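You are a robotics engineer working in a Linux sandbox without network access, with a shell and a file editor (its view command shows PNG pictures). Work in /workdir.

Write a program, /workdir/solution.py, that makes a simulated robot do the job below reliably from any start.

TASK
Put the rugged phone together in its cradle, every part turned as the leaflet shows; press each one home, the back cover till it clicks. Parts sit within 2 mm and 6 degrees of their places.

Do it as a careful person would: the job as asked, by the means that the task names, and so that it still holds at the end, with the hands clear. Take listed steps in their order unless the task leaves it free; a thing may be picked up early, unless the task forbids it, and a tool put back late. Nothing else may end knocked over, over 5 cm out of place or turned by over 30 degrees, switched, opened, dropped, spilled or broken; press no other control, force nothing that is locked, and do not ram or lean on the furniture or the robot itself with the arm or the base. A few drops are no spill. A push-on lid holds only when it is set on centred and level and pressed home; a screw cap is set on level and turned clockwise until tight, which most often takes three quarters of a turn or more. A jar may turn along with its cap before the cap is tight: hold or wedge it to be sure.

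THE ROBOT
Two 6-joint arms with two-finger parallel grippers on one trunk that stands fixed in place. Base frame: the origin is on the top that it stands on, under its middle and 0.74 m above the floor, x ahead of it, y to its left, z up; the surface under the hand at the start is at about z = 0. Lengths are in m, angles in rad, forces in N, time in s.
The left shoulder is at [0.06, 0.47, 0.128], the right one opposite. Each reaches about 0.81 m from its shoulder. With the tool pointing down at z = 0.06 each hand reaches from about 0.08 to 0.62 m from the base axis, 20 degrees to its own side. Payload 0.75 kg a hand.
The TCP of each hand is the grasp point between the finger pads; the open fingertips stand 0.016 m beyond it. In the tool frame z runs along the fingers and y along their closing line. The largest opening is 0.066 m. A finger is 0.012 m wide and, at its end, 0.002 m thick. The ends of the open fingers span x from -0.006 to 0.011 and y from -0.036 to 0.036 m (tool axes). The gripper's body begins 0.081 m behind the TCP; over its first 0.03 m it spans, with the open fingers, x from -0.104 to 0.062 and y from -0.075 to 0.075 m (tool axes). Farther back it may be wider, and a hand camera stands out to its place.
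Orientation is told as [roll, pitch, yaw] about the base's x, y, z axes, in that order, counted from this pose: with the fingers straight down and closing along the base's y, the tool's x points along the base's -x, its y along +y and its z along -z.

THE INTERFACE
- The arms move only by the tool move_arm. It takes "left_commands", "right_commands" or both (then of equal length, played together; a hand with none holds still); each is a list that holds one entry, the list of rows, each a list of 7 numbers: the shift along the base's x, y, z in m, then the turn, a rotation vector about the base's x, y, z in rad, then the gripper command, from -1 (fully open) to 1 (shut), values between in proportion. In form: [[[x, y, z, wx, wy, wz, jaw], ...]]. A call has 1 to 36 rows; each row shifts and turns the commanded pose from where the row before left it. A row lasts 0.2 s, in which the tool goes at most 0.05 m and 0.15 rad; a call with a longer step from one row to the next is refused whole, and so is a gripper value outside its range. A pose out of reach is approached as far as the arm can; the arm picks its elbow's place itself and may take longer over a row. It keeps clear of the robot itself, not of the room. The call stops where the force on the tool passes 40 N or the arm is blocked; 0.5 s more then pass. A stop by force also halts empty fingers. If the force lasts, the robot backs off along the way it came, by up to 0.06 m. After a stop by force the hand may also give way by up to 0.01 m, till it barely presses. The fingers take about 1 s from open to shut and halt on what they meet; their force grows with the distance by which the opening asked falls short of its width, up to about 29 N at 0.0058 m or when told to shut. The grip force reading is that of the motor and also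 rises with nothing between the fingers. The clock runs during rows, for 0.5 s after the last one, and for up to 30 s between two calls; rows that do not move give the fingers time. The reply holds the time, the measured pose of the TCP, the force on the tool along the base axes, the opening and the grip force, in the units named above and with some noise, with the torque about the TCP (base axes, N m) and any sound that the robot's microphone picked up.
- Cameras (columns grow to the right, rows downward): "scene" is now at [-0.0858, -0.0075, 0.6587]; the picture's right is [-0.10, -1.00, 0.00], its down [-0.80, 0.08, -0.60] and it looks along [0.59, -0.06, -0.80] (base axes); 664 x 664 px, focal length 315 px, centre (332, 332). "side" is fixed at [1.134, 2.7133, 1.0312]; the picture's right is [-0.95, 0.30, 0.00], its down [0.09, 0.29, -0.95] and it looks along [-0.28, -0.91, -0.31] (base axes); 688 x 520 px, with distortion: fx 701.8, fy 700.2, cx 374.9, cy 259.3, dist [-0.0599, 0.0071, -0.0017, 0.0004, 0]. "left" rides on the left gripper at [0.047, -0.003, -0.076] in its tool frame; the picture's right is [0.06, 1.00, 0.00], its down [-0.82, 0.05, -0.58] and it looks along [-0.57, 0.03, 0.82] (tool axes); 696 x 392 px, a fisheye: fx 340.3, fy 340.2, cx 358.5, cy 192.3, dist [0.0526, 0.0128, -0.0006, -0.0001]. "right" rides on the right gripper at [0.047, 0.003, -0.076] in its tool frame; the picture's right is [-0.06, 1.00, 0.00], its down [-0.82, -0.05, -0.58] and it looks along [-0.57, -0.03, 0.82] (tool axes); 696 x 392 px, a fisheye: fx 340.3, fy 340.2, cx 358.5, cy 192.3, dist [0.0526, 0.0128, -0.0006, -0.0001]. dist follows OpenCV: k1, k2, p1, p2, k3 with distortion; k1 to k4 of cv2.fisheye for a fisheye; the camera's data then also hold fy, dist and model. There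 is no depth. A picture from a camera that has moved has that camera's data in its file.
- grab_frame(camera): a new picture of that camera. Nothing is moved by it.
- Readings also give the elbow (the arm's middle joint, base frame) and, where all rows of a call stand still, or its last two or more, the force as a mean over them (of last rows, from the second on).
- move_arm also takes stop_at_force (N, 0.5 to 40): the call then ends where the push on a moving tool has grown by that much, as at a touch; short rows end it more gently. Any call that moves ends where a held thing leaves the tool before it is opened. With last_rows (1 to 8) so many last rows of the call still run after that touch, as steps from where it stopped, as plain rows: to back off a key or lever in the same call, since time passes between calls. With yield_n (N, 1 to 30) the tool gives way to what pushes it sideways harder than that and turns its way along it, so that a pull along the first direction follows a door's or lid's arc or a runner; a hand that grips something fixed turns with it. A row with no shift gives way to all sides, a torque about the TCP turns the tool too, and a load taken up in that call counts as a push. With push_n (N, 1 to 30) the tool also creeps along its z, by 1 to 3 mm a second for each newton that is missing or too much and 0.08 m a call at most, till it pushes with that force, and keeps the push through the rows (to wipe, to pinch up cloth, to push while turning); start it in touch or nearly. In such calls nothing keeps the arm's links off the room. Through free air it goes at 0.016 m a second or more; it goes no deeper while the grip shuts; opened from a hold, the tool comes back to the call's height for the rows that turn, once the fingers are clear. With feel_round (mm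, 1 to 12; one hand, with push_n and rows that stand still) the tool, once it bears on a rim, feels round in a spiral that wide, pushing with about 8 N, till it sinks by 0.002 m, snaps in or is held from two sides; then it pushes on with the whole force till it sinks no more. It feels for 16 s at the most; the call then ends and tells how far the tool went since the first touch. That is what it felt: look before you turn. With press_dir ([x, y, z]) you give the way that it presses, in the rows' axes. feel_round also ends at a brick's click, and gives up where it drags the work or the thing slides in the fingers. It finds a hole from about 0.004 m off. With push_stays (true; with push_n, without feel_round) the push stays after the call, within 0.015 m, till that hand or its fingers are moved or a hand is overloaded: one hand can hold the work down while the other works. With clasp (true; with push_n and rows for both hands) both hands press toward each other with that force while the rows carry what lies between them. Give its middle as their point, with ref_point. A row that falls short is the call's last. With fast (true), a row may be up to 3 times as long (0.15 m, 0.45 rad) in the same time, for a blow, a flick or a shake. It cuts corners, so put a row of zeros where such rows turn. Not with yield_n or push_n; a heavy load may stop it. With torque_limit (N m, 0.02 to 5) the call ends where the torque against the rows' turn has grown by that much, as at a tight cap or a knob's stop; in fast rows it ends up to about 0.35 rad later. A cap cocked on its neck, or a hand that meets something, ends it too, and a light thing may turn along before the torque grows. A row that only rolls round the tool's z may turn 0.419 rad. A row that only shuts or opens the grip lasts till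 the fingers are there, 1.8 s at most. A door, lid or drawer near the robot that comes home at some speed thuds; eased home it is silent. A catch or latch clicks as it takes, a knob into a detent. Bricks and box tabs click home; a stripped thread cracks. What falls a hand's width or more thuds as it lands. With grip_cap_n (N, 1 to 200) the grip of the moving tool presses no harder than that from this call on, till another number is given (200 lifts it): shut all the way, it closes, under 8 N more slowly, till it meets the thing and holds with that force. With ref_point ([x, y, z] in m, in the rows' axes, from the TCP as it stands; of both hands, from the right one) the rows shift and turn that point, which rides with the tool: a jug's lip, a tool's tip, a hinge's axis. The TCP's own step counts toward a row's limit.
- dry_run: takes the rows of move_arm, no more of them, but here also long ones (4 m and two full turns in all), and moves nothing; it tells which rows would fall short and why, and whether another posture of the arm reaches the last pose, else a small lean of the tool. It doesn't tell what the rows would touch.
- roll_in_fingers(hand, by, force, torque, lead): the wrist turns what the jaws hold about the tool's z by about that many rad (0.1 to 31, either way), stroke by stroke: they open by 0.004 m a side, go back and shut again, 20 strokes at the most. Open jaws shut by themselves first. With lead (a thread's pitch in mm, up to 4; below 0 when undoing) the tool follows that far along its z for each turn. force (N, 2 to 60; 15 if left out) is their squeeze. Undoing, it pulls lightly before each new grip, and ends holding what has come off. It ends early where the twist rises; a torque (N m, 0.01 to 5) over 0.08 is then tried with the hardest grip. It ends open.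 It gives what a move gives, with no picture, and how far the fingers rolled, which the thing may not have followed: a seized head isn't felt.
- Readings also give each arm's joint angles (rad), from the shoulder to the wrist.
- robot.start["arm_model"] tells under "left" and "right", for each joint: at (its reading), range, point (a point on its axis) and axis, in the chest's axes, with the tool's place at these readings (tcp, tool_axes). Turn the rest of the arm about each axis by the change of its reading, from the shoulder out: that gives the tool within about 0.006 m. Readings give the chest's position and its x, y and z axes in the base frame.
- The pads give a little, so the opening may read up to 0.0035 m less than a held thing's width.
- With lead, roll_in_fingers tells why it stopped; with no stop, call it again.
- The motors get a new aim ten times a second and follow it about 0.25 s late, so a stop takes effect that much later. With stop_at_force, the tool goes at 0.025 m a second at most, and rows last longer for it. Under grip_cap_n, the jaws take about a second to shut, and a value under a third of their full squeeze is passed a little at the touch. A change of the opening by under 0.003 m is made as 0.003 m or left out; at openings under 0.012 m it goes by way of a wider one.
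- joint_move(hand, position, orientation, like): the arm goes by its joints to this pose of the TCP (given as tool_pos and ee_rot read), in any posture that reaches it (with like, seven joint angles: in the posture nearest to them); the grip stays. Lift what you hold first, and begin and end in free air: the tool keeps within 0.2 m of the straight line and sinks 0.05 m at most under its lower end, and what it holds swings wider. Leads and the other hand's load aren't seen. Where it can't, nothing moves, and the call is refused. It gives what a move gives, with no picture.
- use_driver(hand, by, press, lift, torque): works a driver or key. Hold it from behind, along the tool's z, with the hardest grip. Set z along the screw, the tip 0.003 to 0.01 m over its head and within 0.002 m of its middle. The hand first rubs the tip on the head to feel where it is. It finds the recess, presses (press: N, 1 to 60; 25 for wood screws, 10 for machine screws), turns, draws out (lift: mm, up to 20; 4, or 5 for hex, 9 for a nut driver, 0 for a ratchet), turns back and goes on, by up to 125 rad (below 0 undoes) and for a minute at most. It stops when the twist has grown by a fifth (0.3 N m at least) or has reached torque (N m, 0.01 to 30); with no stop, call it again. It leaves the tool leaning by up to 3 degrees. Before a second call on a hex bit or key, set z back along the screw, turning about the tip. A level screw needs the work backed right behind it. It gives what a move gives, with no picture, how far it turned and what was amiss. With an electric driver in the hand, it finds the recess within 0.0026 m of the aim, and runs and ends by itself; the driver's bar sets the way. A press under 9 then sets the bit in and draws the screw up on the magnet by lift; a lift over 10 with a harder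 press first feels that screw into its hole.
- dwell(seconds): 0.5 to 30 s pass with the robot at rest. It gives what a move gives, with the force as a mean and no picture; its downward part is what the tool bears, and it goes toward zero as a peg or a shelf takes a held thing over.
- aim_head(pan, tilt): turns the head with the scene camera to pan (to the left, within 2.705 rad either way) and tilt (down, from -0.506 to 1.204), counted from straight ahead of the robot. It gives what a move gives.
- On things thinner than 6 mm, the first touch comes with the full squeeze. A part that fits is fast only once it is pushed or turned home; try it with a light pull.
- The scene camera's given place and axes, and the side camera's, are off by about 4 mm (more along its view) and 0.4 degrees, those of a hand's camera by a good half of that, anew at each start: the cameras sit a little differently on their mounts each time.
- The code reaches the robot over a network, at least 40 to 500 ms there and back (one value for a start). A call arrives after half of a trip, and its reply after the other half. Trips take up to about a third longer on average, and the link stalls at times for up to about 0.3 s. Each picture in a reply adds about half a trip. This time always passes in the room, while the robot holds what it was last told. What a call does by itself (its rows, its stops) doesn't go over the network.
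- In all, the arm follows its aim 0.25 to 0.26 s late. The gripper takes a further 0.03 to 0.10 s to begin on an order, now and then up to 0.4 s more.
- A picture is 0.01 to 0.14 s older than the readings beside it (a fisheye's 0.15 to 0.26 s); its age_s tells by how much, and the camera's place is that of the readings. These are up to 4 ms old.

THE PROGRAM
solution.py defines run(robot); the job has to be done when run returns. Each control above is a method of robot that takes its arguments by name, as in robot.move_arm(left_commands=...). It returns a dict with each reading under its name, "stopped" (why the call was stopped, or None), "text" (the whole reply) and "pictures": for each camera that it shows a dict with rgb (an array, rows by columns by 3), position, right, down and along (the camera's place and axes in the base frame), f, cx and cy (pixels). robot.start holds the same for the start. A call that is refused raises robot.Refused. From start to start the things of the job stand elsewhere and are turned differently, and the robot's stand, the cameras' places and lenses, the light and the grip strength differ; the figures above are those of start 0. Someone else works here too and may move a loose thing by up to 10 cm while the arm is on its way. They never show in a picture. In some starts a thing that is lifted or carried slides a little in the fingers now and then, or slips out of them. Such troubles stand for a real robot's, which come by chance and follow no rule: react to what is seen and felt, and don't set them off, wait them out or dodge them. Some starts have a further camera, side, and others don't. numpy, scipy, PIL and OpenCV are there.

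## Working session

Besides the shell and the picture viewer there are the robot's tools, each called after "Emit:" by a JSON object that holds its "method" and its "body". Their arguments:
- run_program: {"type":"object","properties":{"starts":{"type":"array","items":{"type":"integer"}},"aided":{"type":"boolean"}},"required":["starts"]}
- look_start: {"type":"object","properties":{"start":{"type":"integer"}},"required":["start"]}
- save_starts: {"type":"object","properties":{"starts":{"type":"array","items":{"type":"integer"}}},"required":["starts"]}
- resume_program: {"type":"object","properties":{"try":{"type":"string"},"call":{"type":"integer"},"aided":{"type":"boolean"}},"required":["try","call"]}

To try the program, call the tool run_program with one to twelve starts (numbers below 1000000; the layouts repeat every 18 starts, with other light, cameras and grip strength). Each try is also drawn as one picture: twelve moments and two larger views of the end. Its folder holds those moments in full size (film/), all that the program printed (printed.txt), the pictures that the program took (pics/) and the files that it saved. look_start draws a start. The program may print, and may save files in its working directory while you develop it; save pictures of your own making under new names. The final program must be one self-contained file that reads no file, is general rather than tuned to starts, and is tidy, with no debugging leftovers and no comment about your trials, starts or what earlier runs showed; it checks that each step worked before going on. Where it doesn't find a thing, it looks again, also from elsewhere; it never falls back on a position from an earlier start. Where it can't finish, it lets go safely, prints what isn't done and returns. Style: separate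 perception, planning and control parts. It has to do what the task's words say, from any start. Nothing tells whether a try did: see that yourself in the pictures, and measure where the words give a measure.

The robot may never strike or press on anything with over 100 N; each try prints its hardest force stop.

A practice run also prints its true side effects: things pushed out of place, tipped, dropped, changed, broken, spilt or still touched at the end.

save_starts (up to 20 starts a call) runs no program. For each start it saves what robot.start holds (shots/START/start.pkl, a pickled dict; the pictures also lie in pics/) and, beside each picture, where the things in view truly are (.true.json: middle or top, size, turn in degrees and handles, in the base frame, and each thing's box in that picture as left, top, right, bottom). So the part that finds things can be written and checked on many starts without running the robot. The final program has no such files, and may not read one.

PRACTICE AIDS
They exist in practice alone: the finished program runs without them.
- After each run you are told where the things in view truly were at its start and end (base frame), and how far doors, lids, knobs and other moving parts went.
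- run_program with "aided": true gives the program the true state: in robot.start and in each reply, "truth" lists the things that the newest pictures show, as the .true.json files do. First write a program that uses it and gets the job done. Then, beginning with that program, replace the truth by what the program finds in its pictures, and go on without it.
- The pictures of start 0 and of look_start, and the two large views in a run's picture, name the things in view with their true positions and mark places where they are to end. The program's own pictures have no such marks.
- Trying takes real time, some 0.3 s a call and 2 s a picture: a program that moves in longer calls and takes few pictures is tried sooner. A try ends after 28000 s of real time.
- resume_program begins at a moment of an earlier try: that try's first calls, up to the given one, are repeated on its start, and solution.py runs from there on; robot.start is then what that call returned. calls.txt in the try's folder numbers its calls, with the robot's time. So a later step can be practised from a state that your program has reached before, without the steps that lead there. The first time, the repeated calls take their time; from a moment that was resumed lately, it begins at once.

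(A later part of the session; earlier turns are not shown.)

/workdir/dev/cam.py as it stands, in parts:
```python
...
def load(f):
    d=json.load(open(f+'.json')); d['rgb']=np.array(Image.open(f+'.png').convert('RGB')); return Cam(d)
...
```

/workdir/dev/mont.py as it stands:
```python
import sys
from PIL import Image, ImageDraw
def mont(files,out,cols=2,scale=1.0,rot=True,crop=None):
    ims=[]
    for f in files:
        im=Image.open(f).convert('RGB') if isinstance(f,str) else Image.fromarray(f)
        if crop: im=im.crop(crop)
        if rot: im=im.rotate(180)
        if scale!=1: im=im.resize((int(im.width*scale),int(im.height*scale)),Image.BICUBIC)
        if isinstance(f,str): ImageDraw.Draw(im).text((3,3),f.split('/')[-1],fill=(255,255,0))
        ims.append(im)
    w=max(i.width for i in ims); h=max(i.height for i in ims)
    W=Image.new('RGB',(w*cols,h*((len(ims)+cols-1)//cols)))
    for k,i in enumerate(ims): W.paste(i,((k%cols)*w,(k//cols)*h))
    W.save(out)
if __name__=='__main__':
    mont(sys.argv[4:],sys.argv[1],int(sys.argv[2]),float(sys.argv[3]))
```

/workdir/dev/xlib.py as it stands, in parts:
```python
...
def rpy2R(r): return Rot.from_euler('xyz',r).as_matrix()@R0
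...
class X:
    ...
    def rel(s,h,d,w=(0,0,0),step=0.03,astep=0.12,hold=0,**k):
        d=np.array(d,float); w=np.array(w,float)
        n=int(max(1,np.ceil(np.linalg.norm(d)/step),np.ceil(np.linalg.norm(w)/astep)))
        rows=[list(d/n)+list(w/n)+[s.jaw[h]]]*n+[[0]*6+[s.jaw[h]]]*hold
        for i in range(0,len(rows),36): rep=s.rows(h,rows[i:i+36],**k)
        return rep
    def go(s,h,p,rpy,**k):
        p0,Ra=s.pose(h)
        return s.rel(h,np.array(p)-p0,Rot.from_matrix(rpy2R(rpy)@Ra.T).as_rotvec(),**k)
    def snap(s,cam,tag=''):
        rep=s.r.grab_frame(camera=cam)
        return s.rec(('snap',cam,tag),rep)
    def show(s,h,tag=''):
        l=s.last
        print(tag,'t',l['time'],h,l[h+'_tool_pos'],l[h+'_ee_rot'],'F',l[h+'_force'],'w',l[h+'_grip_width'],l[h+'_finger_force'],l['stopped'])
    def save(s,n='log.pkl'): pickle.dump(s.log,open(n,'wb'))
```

View /workdir/pics/a.png

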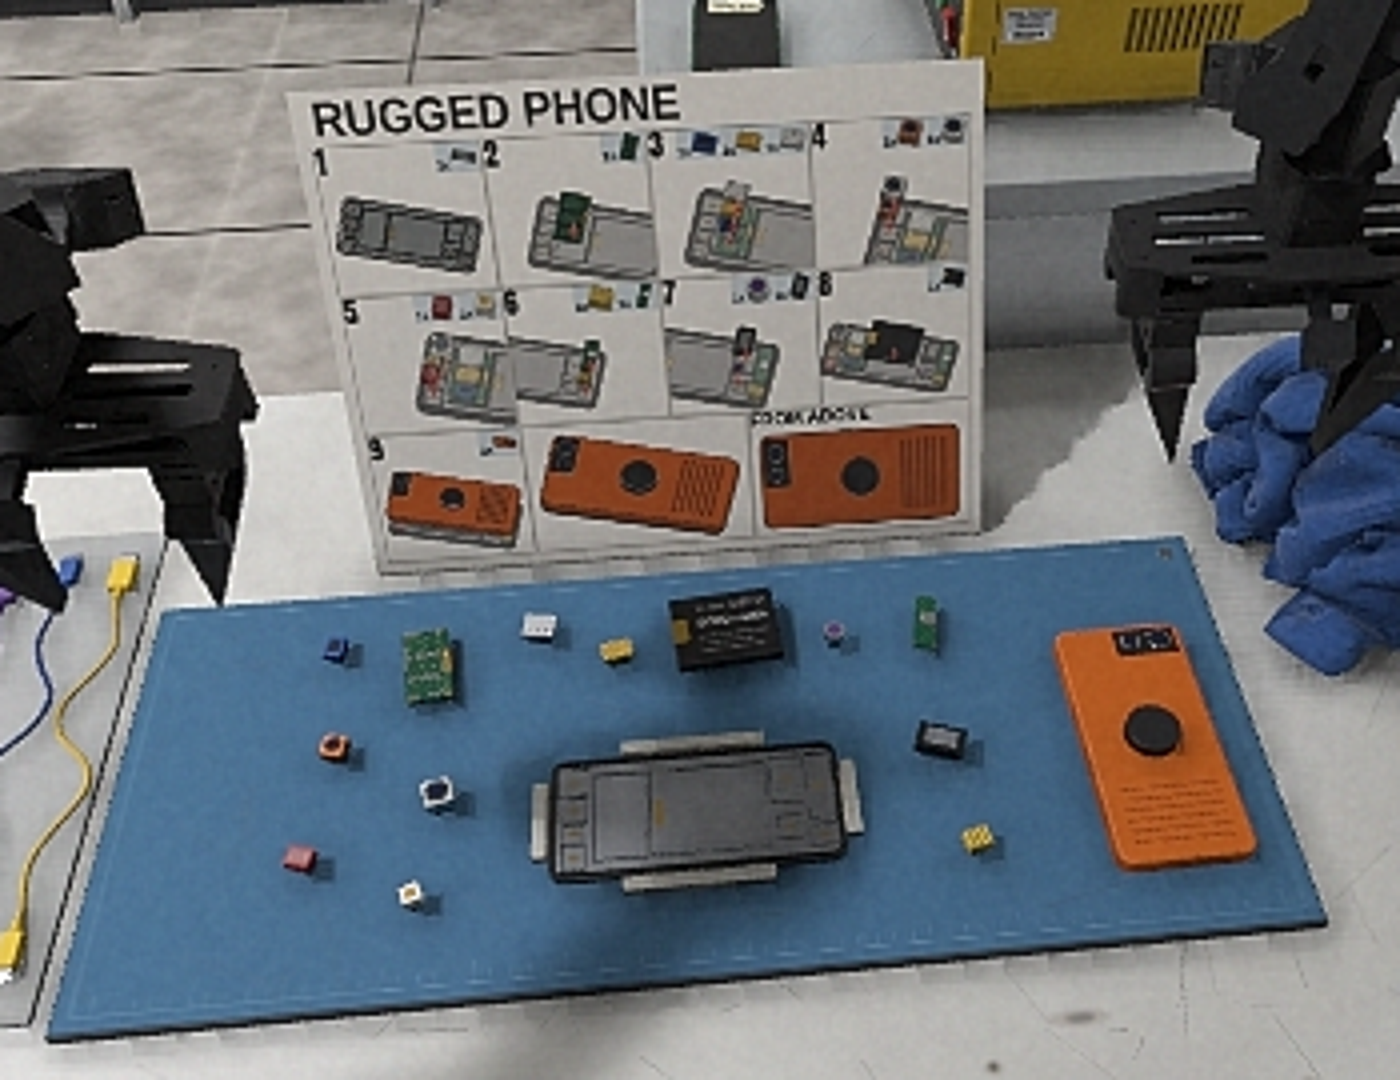

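```bash
cd /workdir; cat > dev/e2.py <<'EOF'
def run(robot):
    x=X(robot)
    try:
        x.rel('right',[-0.03,-0.22,0.05])
        up=np.array([0.5,0,0.866]); n=np.array([0.866,0,-0.5])
        def view(h,col,s,dist=0.128):
            c=np.array([0.525,0.23-0.0075-0.101*(col+0.5),0.0])+up*s
            R=rpy2R((0,-0.44,0))
            p=c-n*dist-R@np.array([0.047,0,-0.076])+np.array([0,0,-0.012])
            x.go(h,p-n*0.02,(0,-0.44,0)); x.go(h,p,(0,-0.44,0),hold=2); x.show(h,str(p)); x.snap(h,'panel')
        for col,s in [(0,0.225),(1,0.225),(1,0.135),(0,0.135)]: view('left',col,s)
        x.go('left',(0.3,0.33,0.25),(0,0,0))
        for col,s in [(3,0.225),(2,0.225),(2,0.135),(3,0.135)]: view('right',col,s)
        x.go('right',(0.4,-0.1,0.15),(0,0,0))
        T={t['name']:t for t in robot.start['truth']}
        def look(h,name,yaws=(0,)):
            c=np.array(T[name]['centre'])
            for yaw in yaws:
                R=rpy2R((0,0.25,yaw))
                p=c+R@np.array([0.012,0,-0.045])
                x.go(h,p+[0,0,0.03],(0,0.25,yaw)); x.go(h,p,(0,0.25,yaw),hold=2); x.show(h,name); x.snap(h,name)
                x.rel(h,[0,0,0.03])
        for nme in ['charging board','coin motor','rugged battery','loudspeaker','earphone socket']: look('right',nme,(0,1.2))
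        x.go('right',(0.33,-0.26,0.12),(0,0.3,0),hold=2); x.snap('right','cover')
        x.go('right',(0.33,-0.26,0.07),(0,0,1.2),hold=2); x.snap('right','cover')
        x.go('right',(0.3,-0.33,0.25),(0,0,0))
        x.go('left',(0.35,0.2,0.12),(0,0,0))
        for nme in ['card reader','shield can','phone main board','storage module','wide camera','main camera','earpiece','front camera']: look('left',nme,(0,-1.2))
        for p,rpy in [((0.31,0.075,0.06),(0,0.3,0)),((0.31,0.02,0.06),(0,0.3,0)),((0.31,-0.04,0.06),(0,0.3,0)),((0.31,-0.04,0.055),(0,0,-1.3)),((0.31,0.02,0.055),(0,0,-1.3)),((0.31,0.075,0.055),(0,0,-1.3)),((0.31,0.075,0.09),(0,0,1.3)),((0.31,0.02,0.13),(0,0.3,0))]:
            x.go('left',np.array(p)+[0,0,0.02],rpy); x.go('left',p,rpy,hold=2); x.show('left','frame'); x.snap('left','frame')
        print(robot.dry_run(left_commands=[[[0,0,0.01,0,0,0,-1]]])['text'])
    finally:
        x.save()
EOF
cat dev/xlib.py dev/e2.py > solution.py; python3 -c "
import pickle
L=pickle.load(open('runs/003_start0/log.pkl','rb'))
print(L[0][1]['truth'][:2]); print(L[2][1]['truth'][:2], L[2][1]['taken'])"
```

```text
[{'name': 'phone main board', 'centre': [0.43, 0.185, 0.02], 'size': [0.029, 0.056, 0.005], 'yaw': -82.0, 'tilt': 0, 'foot_top_z': [0.017, 0.022]}, {'name': 'earpiece', 'centre': [0.295, 0.245, 0.021], 'size': [0.012, 0.015, 0.008], 'yaw': -15.0, 'tilt': 0, 'foot_top_z': [0.017, 0.025]}]
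[{'name': 'phone main board', 'centre': [0.43, 0.185, 0.02], 'size': [0.029, 0.056, 0.005], 'yaw': -82.0, 'tilt': 0, 'foot_top_z': [0.017, 0.022]}, {'name': 'earpiece', 'centre': [0.295, 0.245, 0.021], 'size': [0.012, 0.015, 0.008], 'yaw': -15.0, 'tilt': 0, 'foot_top_z': [0.017, 0.025]}] 
```

Emit:
{"method": "run_program", "body": {"starts": [0], "aided": true}}

```text
start 0: the program ran to its end; ended at 215 s after 162 calls; force stops 0; side effects: none; picture: runs/004_start0/film.png
truly, at the start (base frame, m): phone main board middle [0.43, 0.185, 0.02], turned -82.0 degrees; earpiece middle [0.295, 0.245, 0.021], turned -15.0 degrees; earphone socket middle [0.27, -0.14, 0.021], turned -76.0 degrees; loudspeaker middle [0.34, -0.13, 0.021], turned -20.0 degrees; coin motor middle [0.43, -0.075, 0.021], turned -90.0 degrees; rugged battery middle [0.44, -0.005, 0.021], turned -85.0 degrees; shield can middle [0.455, 0.115, 0.02], turned -100.0 degrees; card reader middle [0.43, 0.065, 0.02], turned -78.0 degrees; storage module middle [0.45, 0.245, 0.02], turned -10.0 degrees; main camera middle [0.33, 0.17, 0.022], turned -75.0 degrees; wide camera middle [0.37, 0.235, 0.022], turned -102.0 degrees; front camera middle [0.265, 0.18, 0.021], turned -70.0 degrees; charging board middle [0.435, -0.135, 0.021], turned -100.0 degrees; back cover middle [0.332, -0.258, 0.02], turned -179.0 degrees; phone frame middle [0.31, 0.02, 0.014], turned -90.0 degrees; phone work board middle [0.355, 0.02, 0.009], turned -90.0 degrees
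truly, at the end (base frame, m): phone main board middle [0.43, 0.185, 0.02], turned -82.0 degrees; earpiece middle [0.295, 0.245, 0.021], turned -15.0 degrees; earphone socket middle [0.27, -0.14, 0.021], turned -76.0 degrees; loudspeaker middle [0.34, -0.13, 0.021], turned -20.0 degrees; coin motor middle [0.43, -0.075, 0.021], turned -90.0 degrees; rugged battery middle [0.44, -0.005, 0.021], turned -85.0 degrees; shield can middle [0.455, 0.115, 0.02], turned -100.0 degrees; card reader middle [0.43, 0.065, 0.02], turned -78.0 degrees; storage module middle [0.45, 0.245, 0.02], turned -10.0 degrees; main camera middle [0.33, 0.17, 0.022], turned -75.0 degrees; wide camera middle [0.37, 0.235, 0.022], turned -102.0 degrees; front camera middle [0.265, 0.18, 0.021], turned -70.0 degrees; charging board middle [0.435, -0.135, 0.021], turned -100.0 degrees; back cover middle [0.332, -0.258, 0.02], turned -179.0 degrees; phone frame middle [0.31, 0.02, 0.014], turned -90.0 degrees; phone work board middle [0.355, 0.02, 0.009], turned -90.0 degrees
 w 0.066 0.0 None
card reader t 100.7 left [0.4285, 0.0649, 0.0958] [-0.006, 0.255, -0.052] F [-1.0, 1.7, 0.4] w 0.066 0.1 None
shield can t 104.7 left [0.4521, 0.115, 0.0667] [-0.004, 0.25, -0.007] F [5.7, -4.5, 0.3] w 0.066 0.1 None
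shield can t 110.3 left [0.4533, 0.1165, 0.066] [-0.003, 0.251, -1.218] F [5.8, -4.7, 0.6] w 0.066 0.1 None
phone main board t 115.9 left [0.4282, 0.1856, 0.0673] [0.007, 0.244, 0.017] F [3.9, -3.3, 0.1] w 0.066 0.1 None
phone main board t 121.8 left [0.4292, 0.1859, 0.0703] [-0.002, 0.246, -1.215] F [2.0, -1.0, 0.3] w 0.066 0.0 None
storage module t 127.7 left [0.4494, 0.2452, 0.0717] [-0.003, 0.243, 0.011] F [1.7, -2.0, -0.1] w 0.066 0.0 None
storage module t 133.7 left [0.449, 0.2466, 0.0718] [-0.004, 0.236, -1.217] F [3.7, -1.1, -0.1] w 0.066 0.0 None
wide camera t 139.5 left [0.3673, 0.2318, 0.0742] [-0.004, 0.234, 0.01] F [1.5, -1.6, 0.1] w 0.066 0.0 None
wide camera t 145.4 left [0.3697, 0.2365, 0.0736] [-0.002, 0.237, -1.216] F [0.3, -0.7, 1.6] w 0.066 0.1 None
main camera t 151.2 left [0.3293, 0.1657, 0.0747] [-0.012, 0.243, 0.002] F [0.1, -0.4, 1.7] w 0.066 0.1 None
main camera t 157.0 left [0.3306, 0.1677, 0.0745] [0.004, 0.232, -1.211] F [0.3, -0.4, 0.2] w 0.066 0.0 None
earpiece t 162.8 left [0.2937, 0.2457, 0.0741] [-0.012, 0.232, 0.011] F [0.2, -1.0, 1.4] w 0.066 0.0 None
earpiece t 168.7 left [0.2966, 0.2439, 0.0713] [0.004, 0.239, -1.218] F [0.8, 0.4, 0.7] w 0.066 0.0 None
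front camera t 174.5 left [0.2645, 0.1739, 0.0713] [-0.014, 0.243, 0.001] F [0.0, -0.3, 2.5] w 0.066 0.0 None
front camera t 180.2 left [0.268, 0.1777, 0.0719] [-0.003, 0.241, -1.213] F [0.4, -0.3, 0.9] w 0.066 0.0 None
frame t 185.8 left [0.3115, 0.0719, 0.0642] [-0.005, 0.286, 0.009] F [0.3, -0.4, 1.5] w 0.066 0.0 None
frame t 188.8 left [0.3129, 0.0196, 0.0629] [-0.007, 0.3, 0.004] F [-1.0, 2.0, 0.8] w 0.066 0.0 None
frame t 191.9 left [0.3102, -0.0344, 0.0679] [0.0, 0.299, 0.0] F [-0.3, 1.8, 0.7] w 0.066 0.0 None
frame t 196.8 left [0.3099, -0.0398, 0.0543] [0.0, 0.0, -1.304] F [3.8, -7.4, 0.0] w 0.066 0.0 None
frame t 199.8 left [0.3096, 0.0184, 0.0672] [0.005, -0.021, -1.307] F [0.6, -0.2, 1.0] w 0.066 0.0 None
frame t 202.7 left [0.3098, 0.0778, 0.0553] [-0.003, -0.002, -1.3] F [2.2, -3.8, 0.2] w 0.066 0.1 None
frame t 209.5 left [0.3105, 0.0732, 0.0888] [0.002, -0.003, 1.305] F [2.6, -3.8, 0.4] w 0.066 0.0 None
frame t 214.6 left [0.3147, 0.0199, 0.1197] [0.01, 0.315, 0.007] F [3.0, -4.6, 0.1] w 0.066 0.0 None
every row is in reach
```

```bash
cd /workdir; head -24 runs/004_start0/printed.txt; cd runs/004_start0/pics; ls *.png | tr '\n' ' '; F=($(ls *.png | grep -v '^000')); python3 /workdir/dev/mont.py /workdir/pics/a.png 2 1.4 ${F[@]:0:8}
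```

```text
[0.60154673 0.172      0.19810803] t 6.4 left [0.6022, 0.1696, 0.1988] [-0.002, -0.443, -0.005] F [-6.5, 4.2, -1.7] w 0.066 0.1 None
[0.60154673 0.071      0.19810803] t 8.9 left [0.6018, 0.1611, 0.2] [0.0, -0.445, 0.0] F [-2.1, 1.5, -0.5] w 0.066 0.1 None
[0.55654673 0.071      0.12016803] t 12.4 left [0.5549, 0.0725, 0.1166] [0.005, -0.434, 0.01] F [-5.0, 4.7, -2.0] w 0.066 0.0 None
[0.55654673 0.172      0.12016803] t 15.8 left [0.5528, 0.1736, 0.1294] [-0.01, -0.45, 0.007] F [-3.8, 2.0, -1.4] w 0.066 0.0 None
[ 0.60154673 -0.131       0.19810803] t 23.3 right [0.5804, -0.1411, 0.2017] [-0.002, -0.42, -0.005] F [-1.7, -2.4, -0.4] w 0.066 0.1 None
[ 0.60154673 -0.03        0.19810803] t 25.6 right [0.5799, -0.1389, 0.2007] [-0.002, -0.422, -0.003] F [-0.8, -1.5, 0.3] w 0.066 0.0 None
[ 0.55654673 -0.03        0.12016803] t 28.2 right [0.5576, -0.0852, 0.1627] [-0.009, -0.433, 0.009] F [-0.5, -1.9, 1.7] w 0.066 0.1 None
[ 0.55654673 -0.131       0.12016803] t 31.3 right [0.5549, -0.1336, 0.1302] [0.012, -0.454, -0.012] F [-5.0, -3.7, -0.7] w 0.066 0.1 None
charging board t 36.5 right [0.4355, -0.1343, 0.0699] [0.003, 0.248, -0.002] F [-2.3, -1.6, -0.4] w 0.066 0.1 None
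charging board t 42.1 right [0.4345, -0.1368, 0.0646] [0.005, 0.256, 1.215] F [5.9, 4.8, -0.4] w 0.066 0.1 None
coin motor t 48.0 right [0.4252, -0.0714, 0.0552] [-0.014, 0.257, -0.005] F [6.1, 5.9, -0.1] w 0.066 0.0 None
coin motor t 52.0 right [0.4286, -0.0773, 0.0833] [0.011, 0.258, 0.511] F [2.8, 1.0, -0.6] w 0.066 0.0 None
rugged battery t 55.3 right [0.4258, -0.0779, 0.0925] [0.005, 0.258, 0.503] F [0.0, 0.3, 0.3] w 0.066 0.0 None
rugged battery t 58.7 right [0.4249, -0.0768, 0.0882] [0.006, 0.26, 0.517] F [4.8, 2.3, -1.2] w 0.066 0.0 None
loudspeaker t 63.4 right [0.3362, -0.1279, 0.0785] [0.014, 0.229, 0.003] F [0.9, -0.2, 0.6] w 0.066 0.2 None
loudspeaker t 69.0 right [0.3421, -0.1278, 0.0702] [0.002, 0.236, 1.215] F [0.1, -0.3, 1.5] w 0.066 0.1 None
earphone socket t 74.8 right [0.2644, -0.138, 0.0773] [0.009, 0.239, 0.003] F [0.2, 0.1, 2.2] w 0.066 0.0 None
earphone socket t 80.4 right [0.2719, -0.1376, 0.0718] [0.003, 0.234, 1.211] F [0.3, 0.3, 2.1] w 0.066 0.0 None
card reader t 97.5 left [0.4309, 0.0641, 0.0559] [0.012, 0.269, 0.01] F [5.9, -5.6, -0.7] w 0.066 0.0 None
card reader t 100.7 left [0.4285, 0.0649, 0.0958] [-0.006, 0.255, -0.052] F [-1.0, 1.7, 0.4] w 0.066 0.1 None
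shield can t 104.7 left [0.4521, 0.115, 0.0667] [-0.004, 0.25, -0.007] F [5.7, -4.5, 0.3] w 0.066 0.1 None
shield can t 110.3 left [0.4533, 0.1165, 0.066] [-0.003, 0.251, -1.218] F [5.8, -4.7, 0.6] w 0.066 0.1 None
phone main board t 115.9 left [0.4282, 0.1856, 0.0673] [0.007, 0.244, 0.017] F [3.9, -3.3, 0.1] w 0.066 0.1 None
phone main board t 121.8 left [0.4292, 0.1859, 0.0703] [-0.002, 0.246, -1.215] F [2.0, -1.0, 0.3] w 0.066 0.0 None
000_left.png 000_right.png 000_scene.png 000_side.png 005_left.png 008_left.png 012_left.png 015_left.png 021_right.png 024_right.png 028_right.png 031_right.png 036_right.png 041_right.png 046_right.png 051_right.png 055_right.png 060_right.png 065_right.png 070_right.png 075_right.png 080_right.png 083_right.png 086_right.png 092_left.png 097_left.png 101_left.png 106_left.png 111_left.png 116_left.png 120_left.png 125_left.png 130_left.png 135_left.png 139_left.png 144_left.png 148_left.png 153_left.png 158_left.png 162_left.png 167_left.png 170_left.png 173_left.png 177_left.png 180_left.png 183_left.png 187_left.png 190_left.png 
```

View /workdir/pics/a.png

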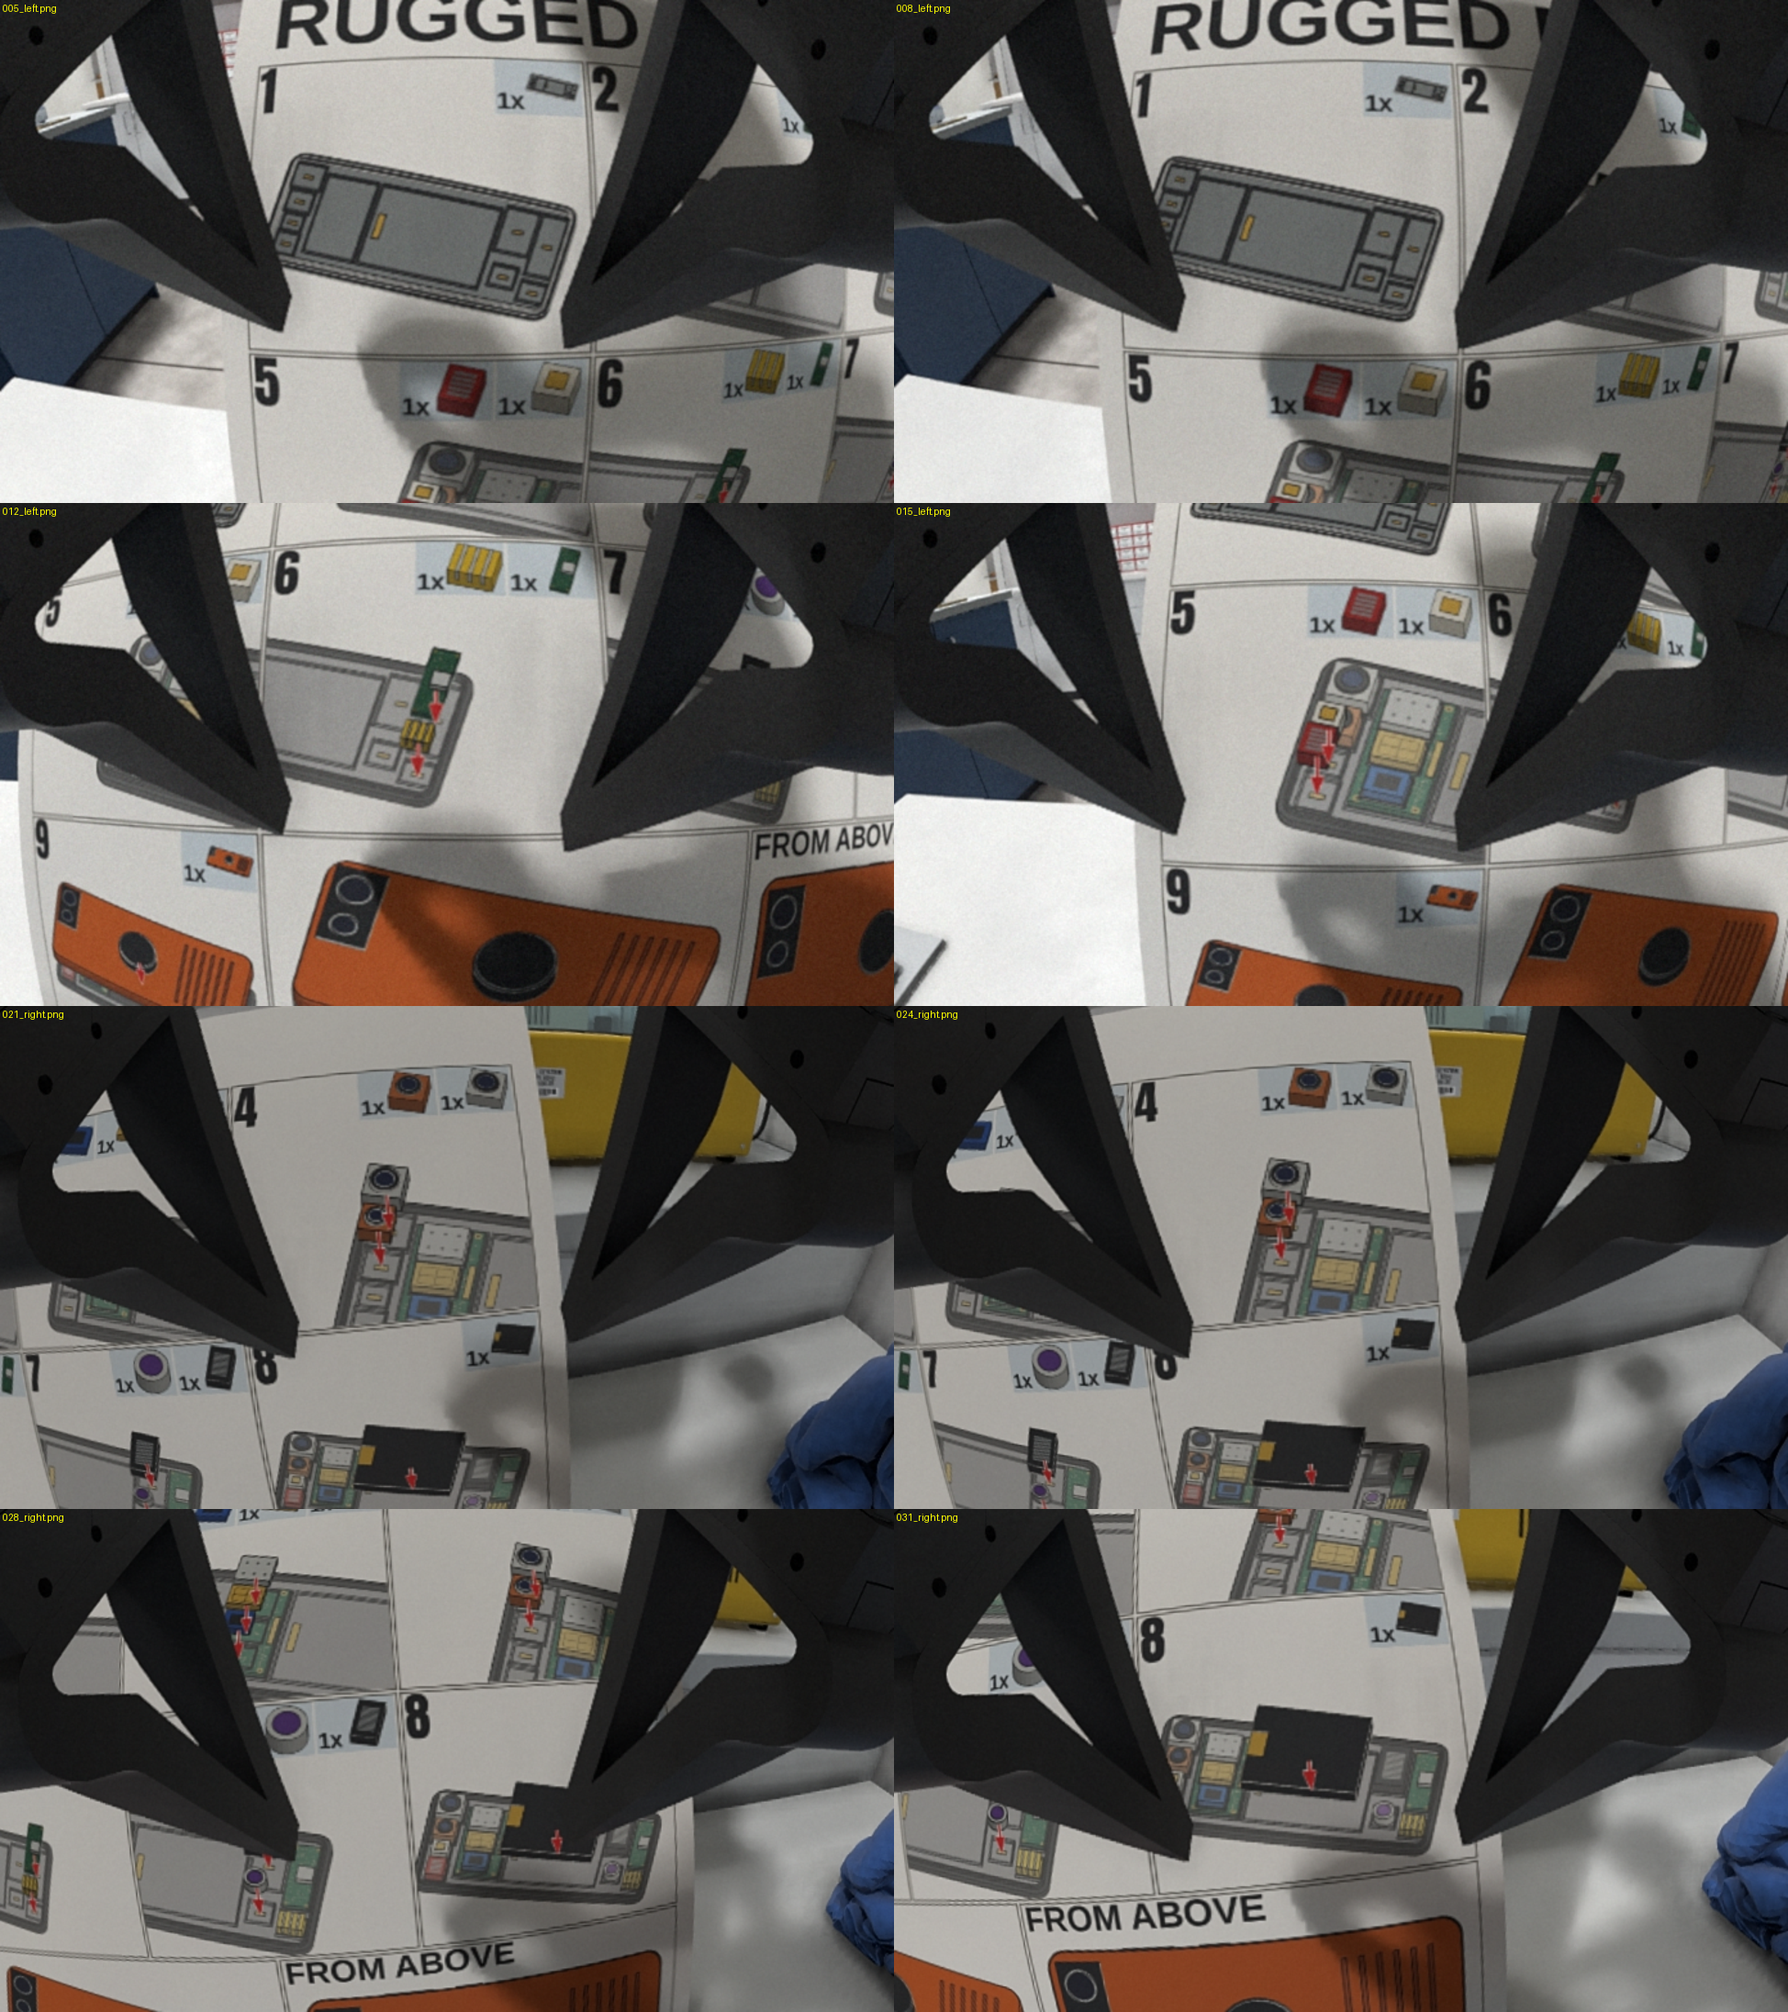

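```bash
cd /workdir/dev; python3 -c "
from mont import mont
import glob
F=sorted(f for f in glob.glob('/workdir/runs/004_start0/pics/*.png') if '/000_' not in f)
mont(F[8:20],'/workdir/pics/a.png',4,1.6,crop=(210,0,510,260))
mont(F[20:36],'/workdir/pics/b.png',4,1.6,crop=(210,0,510,260))
mont(F[36:],'/workdir/pics/c.png',2,1.3)
"
```

```text
(no output)
```

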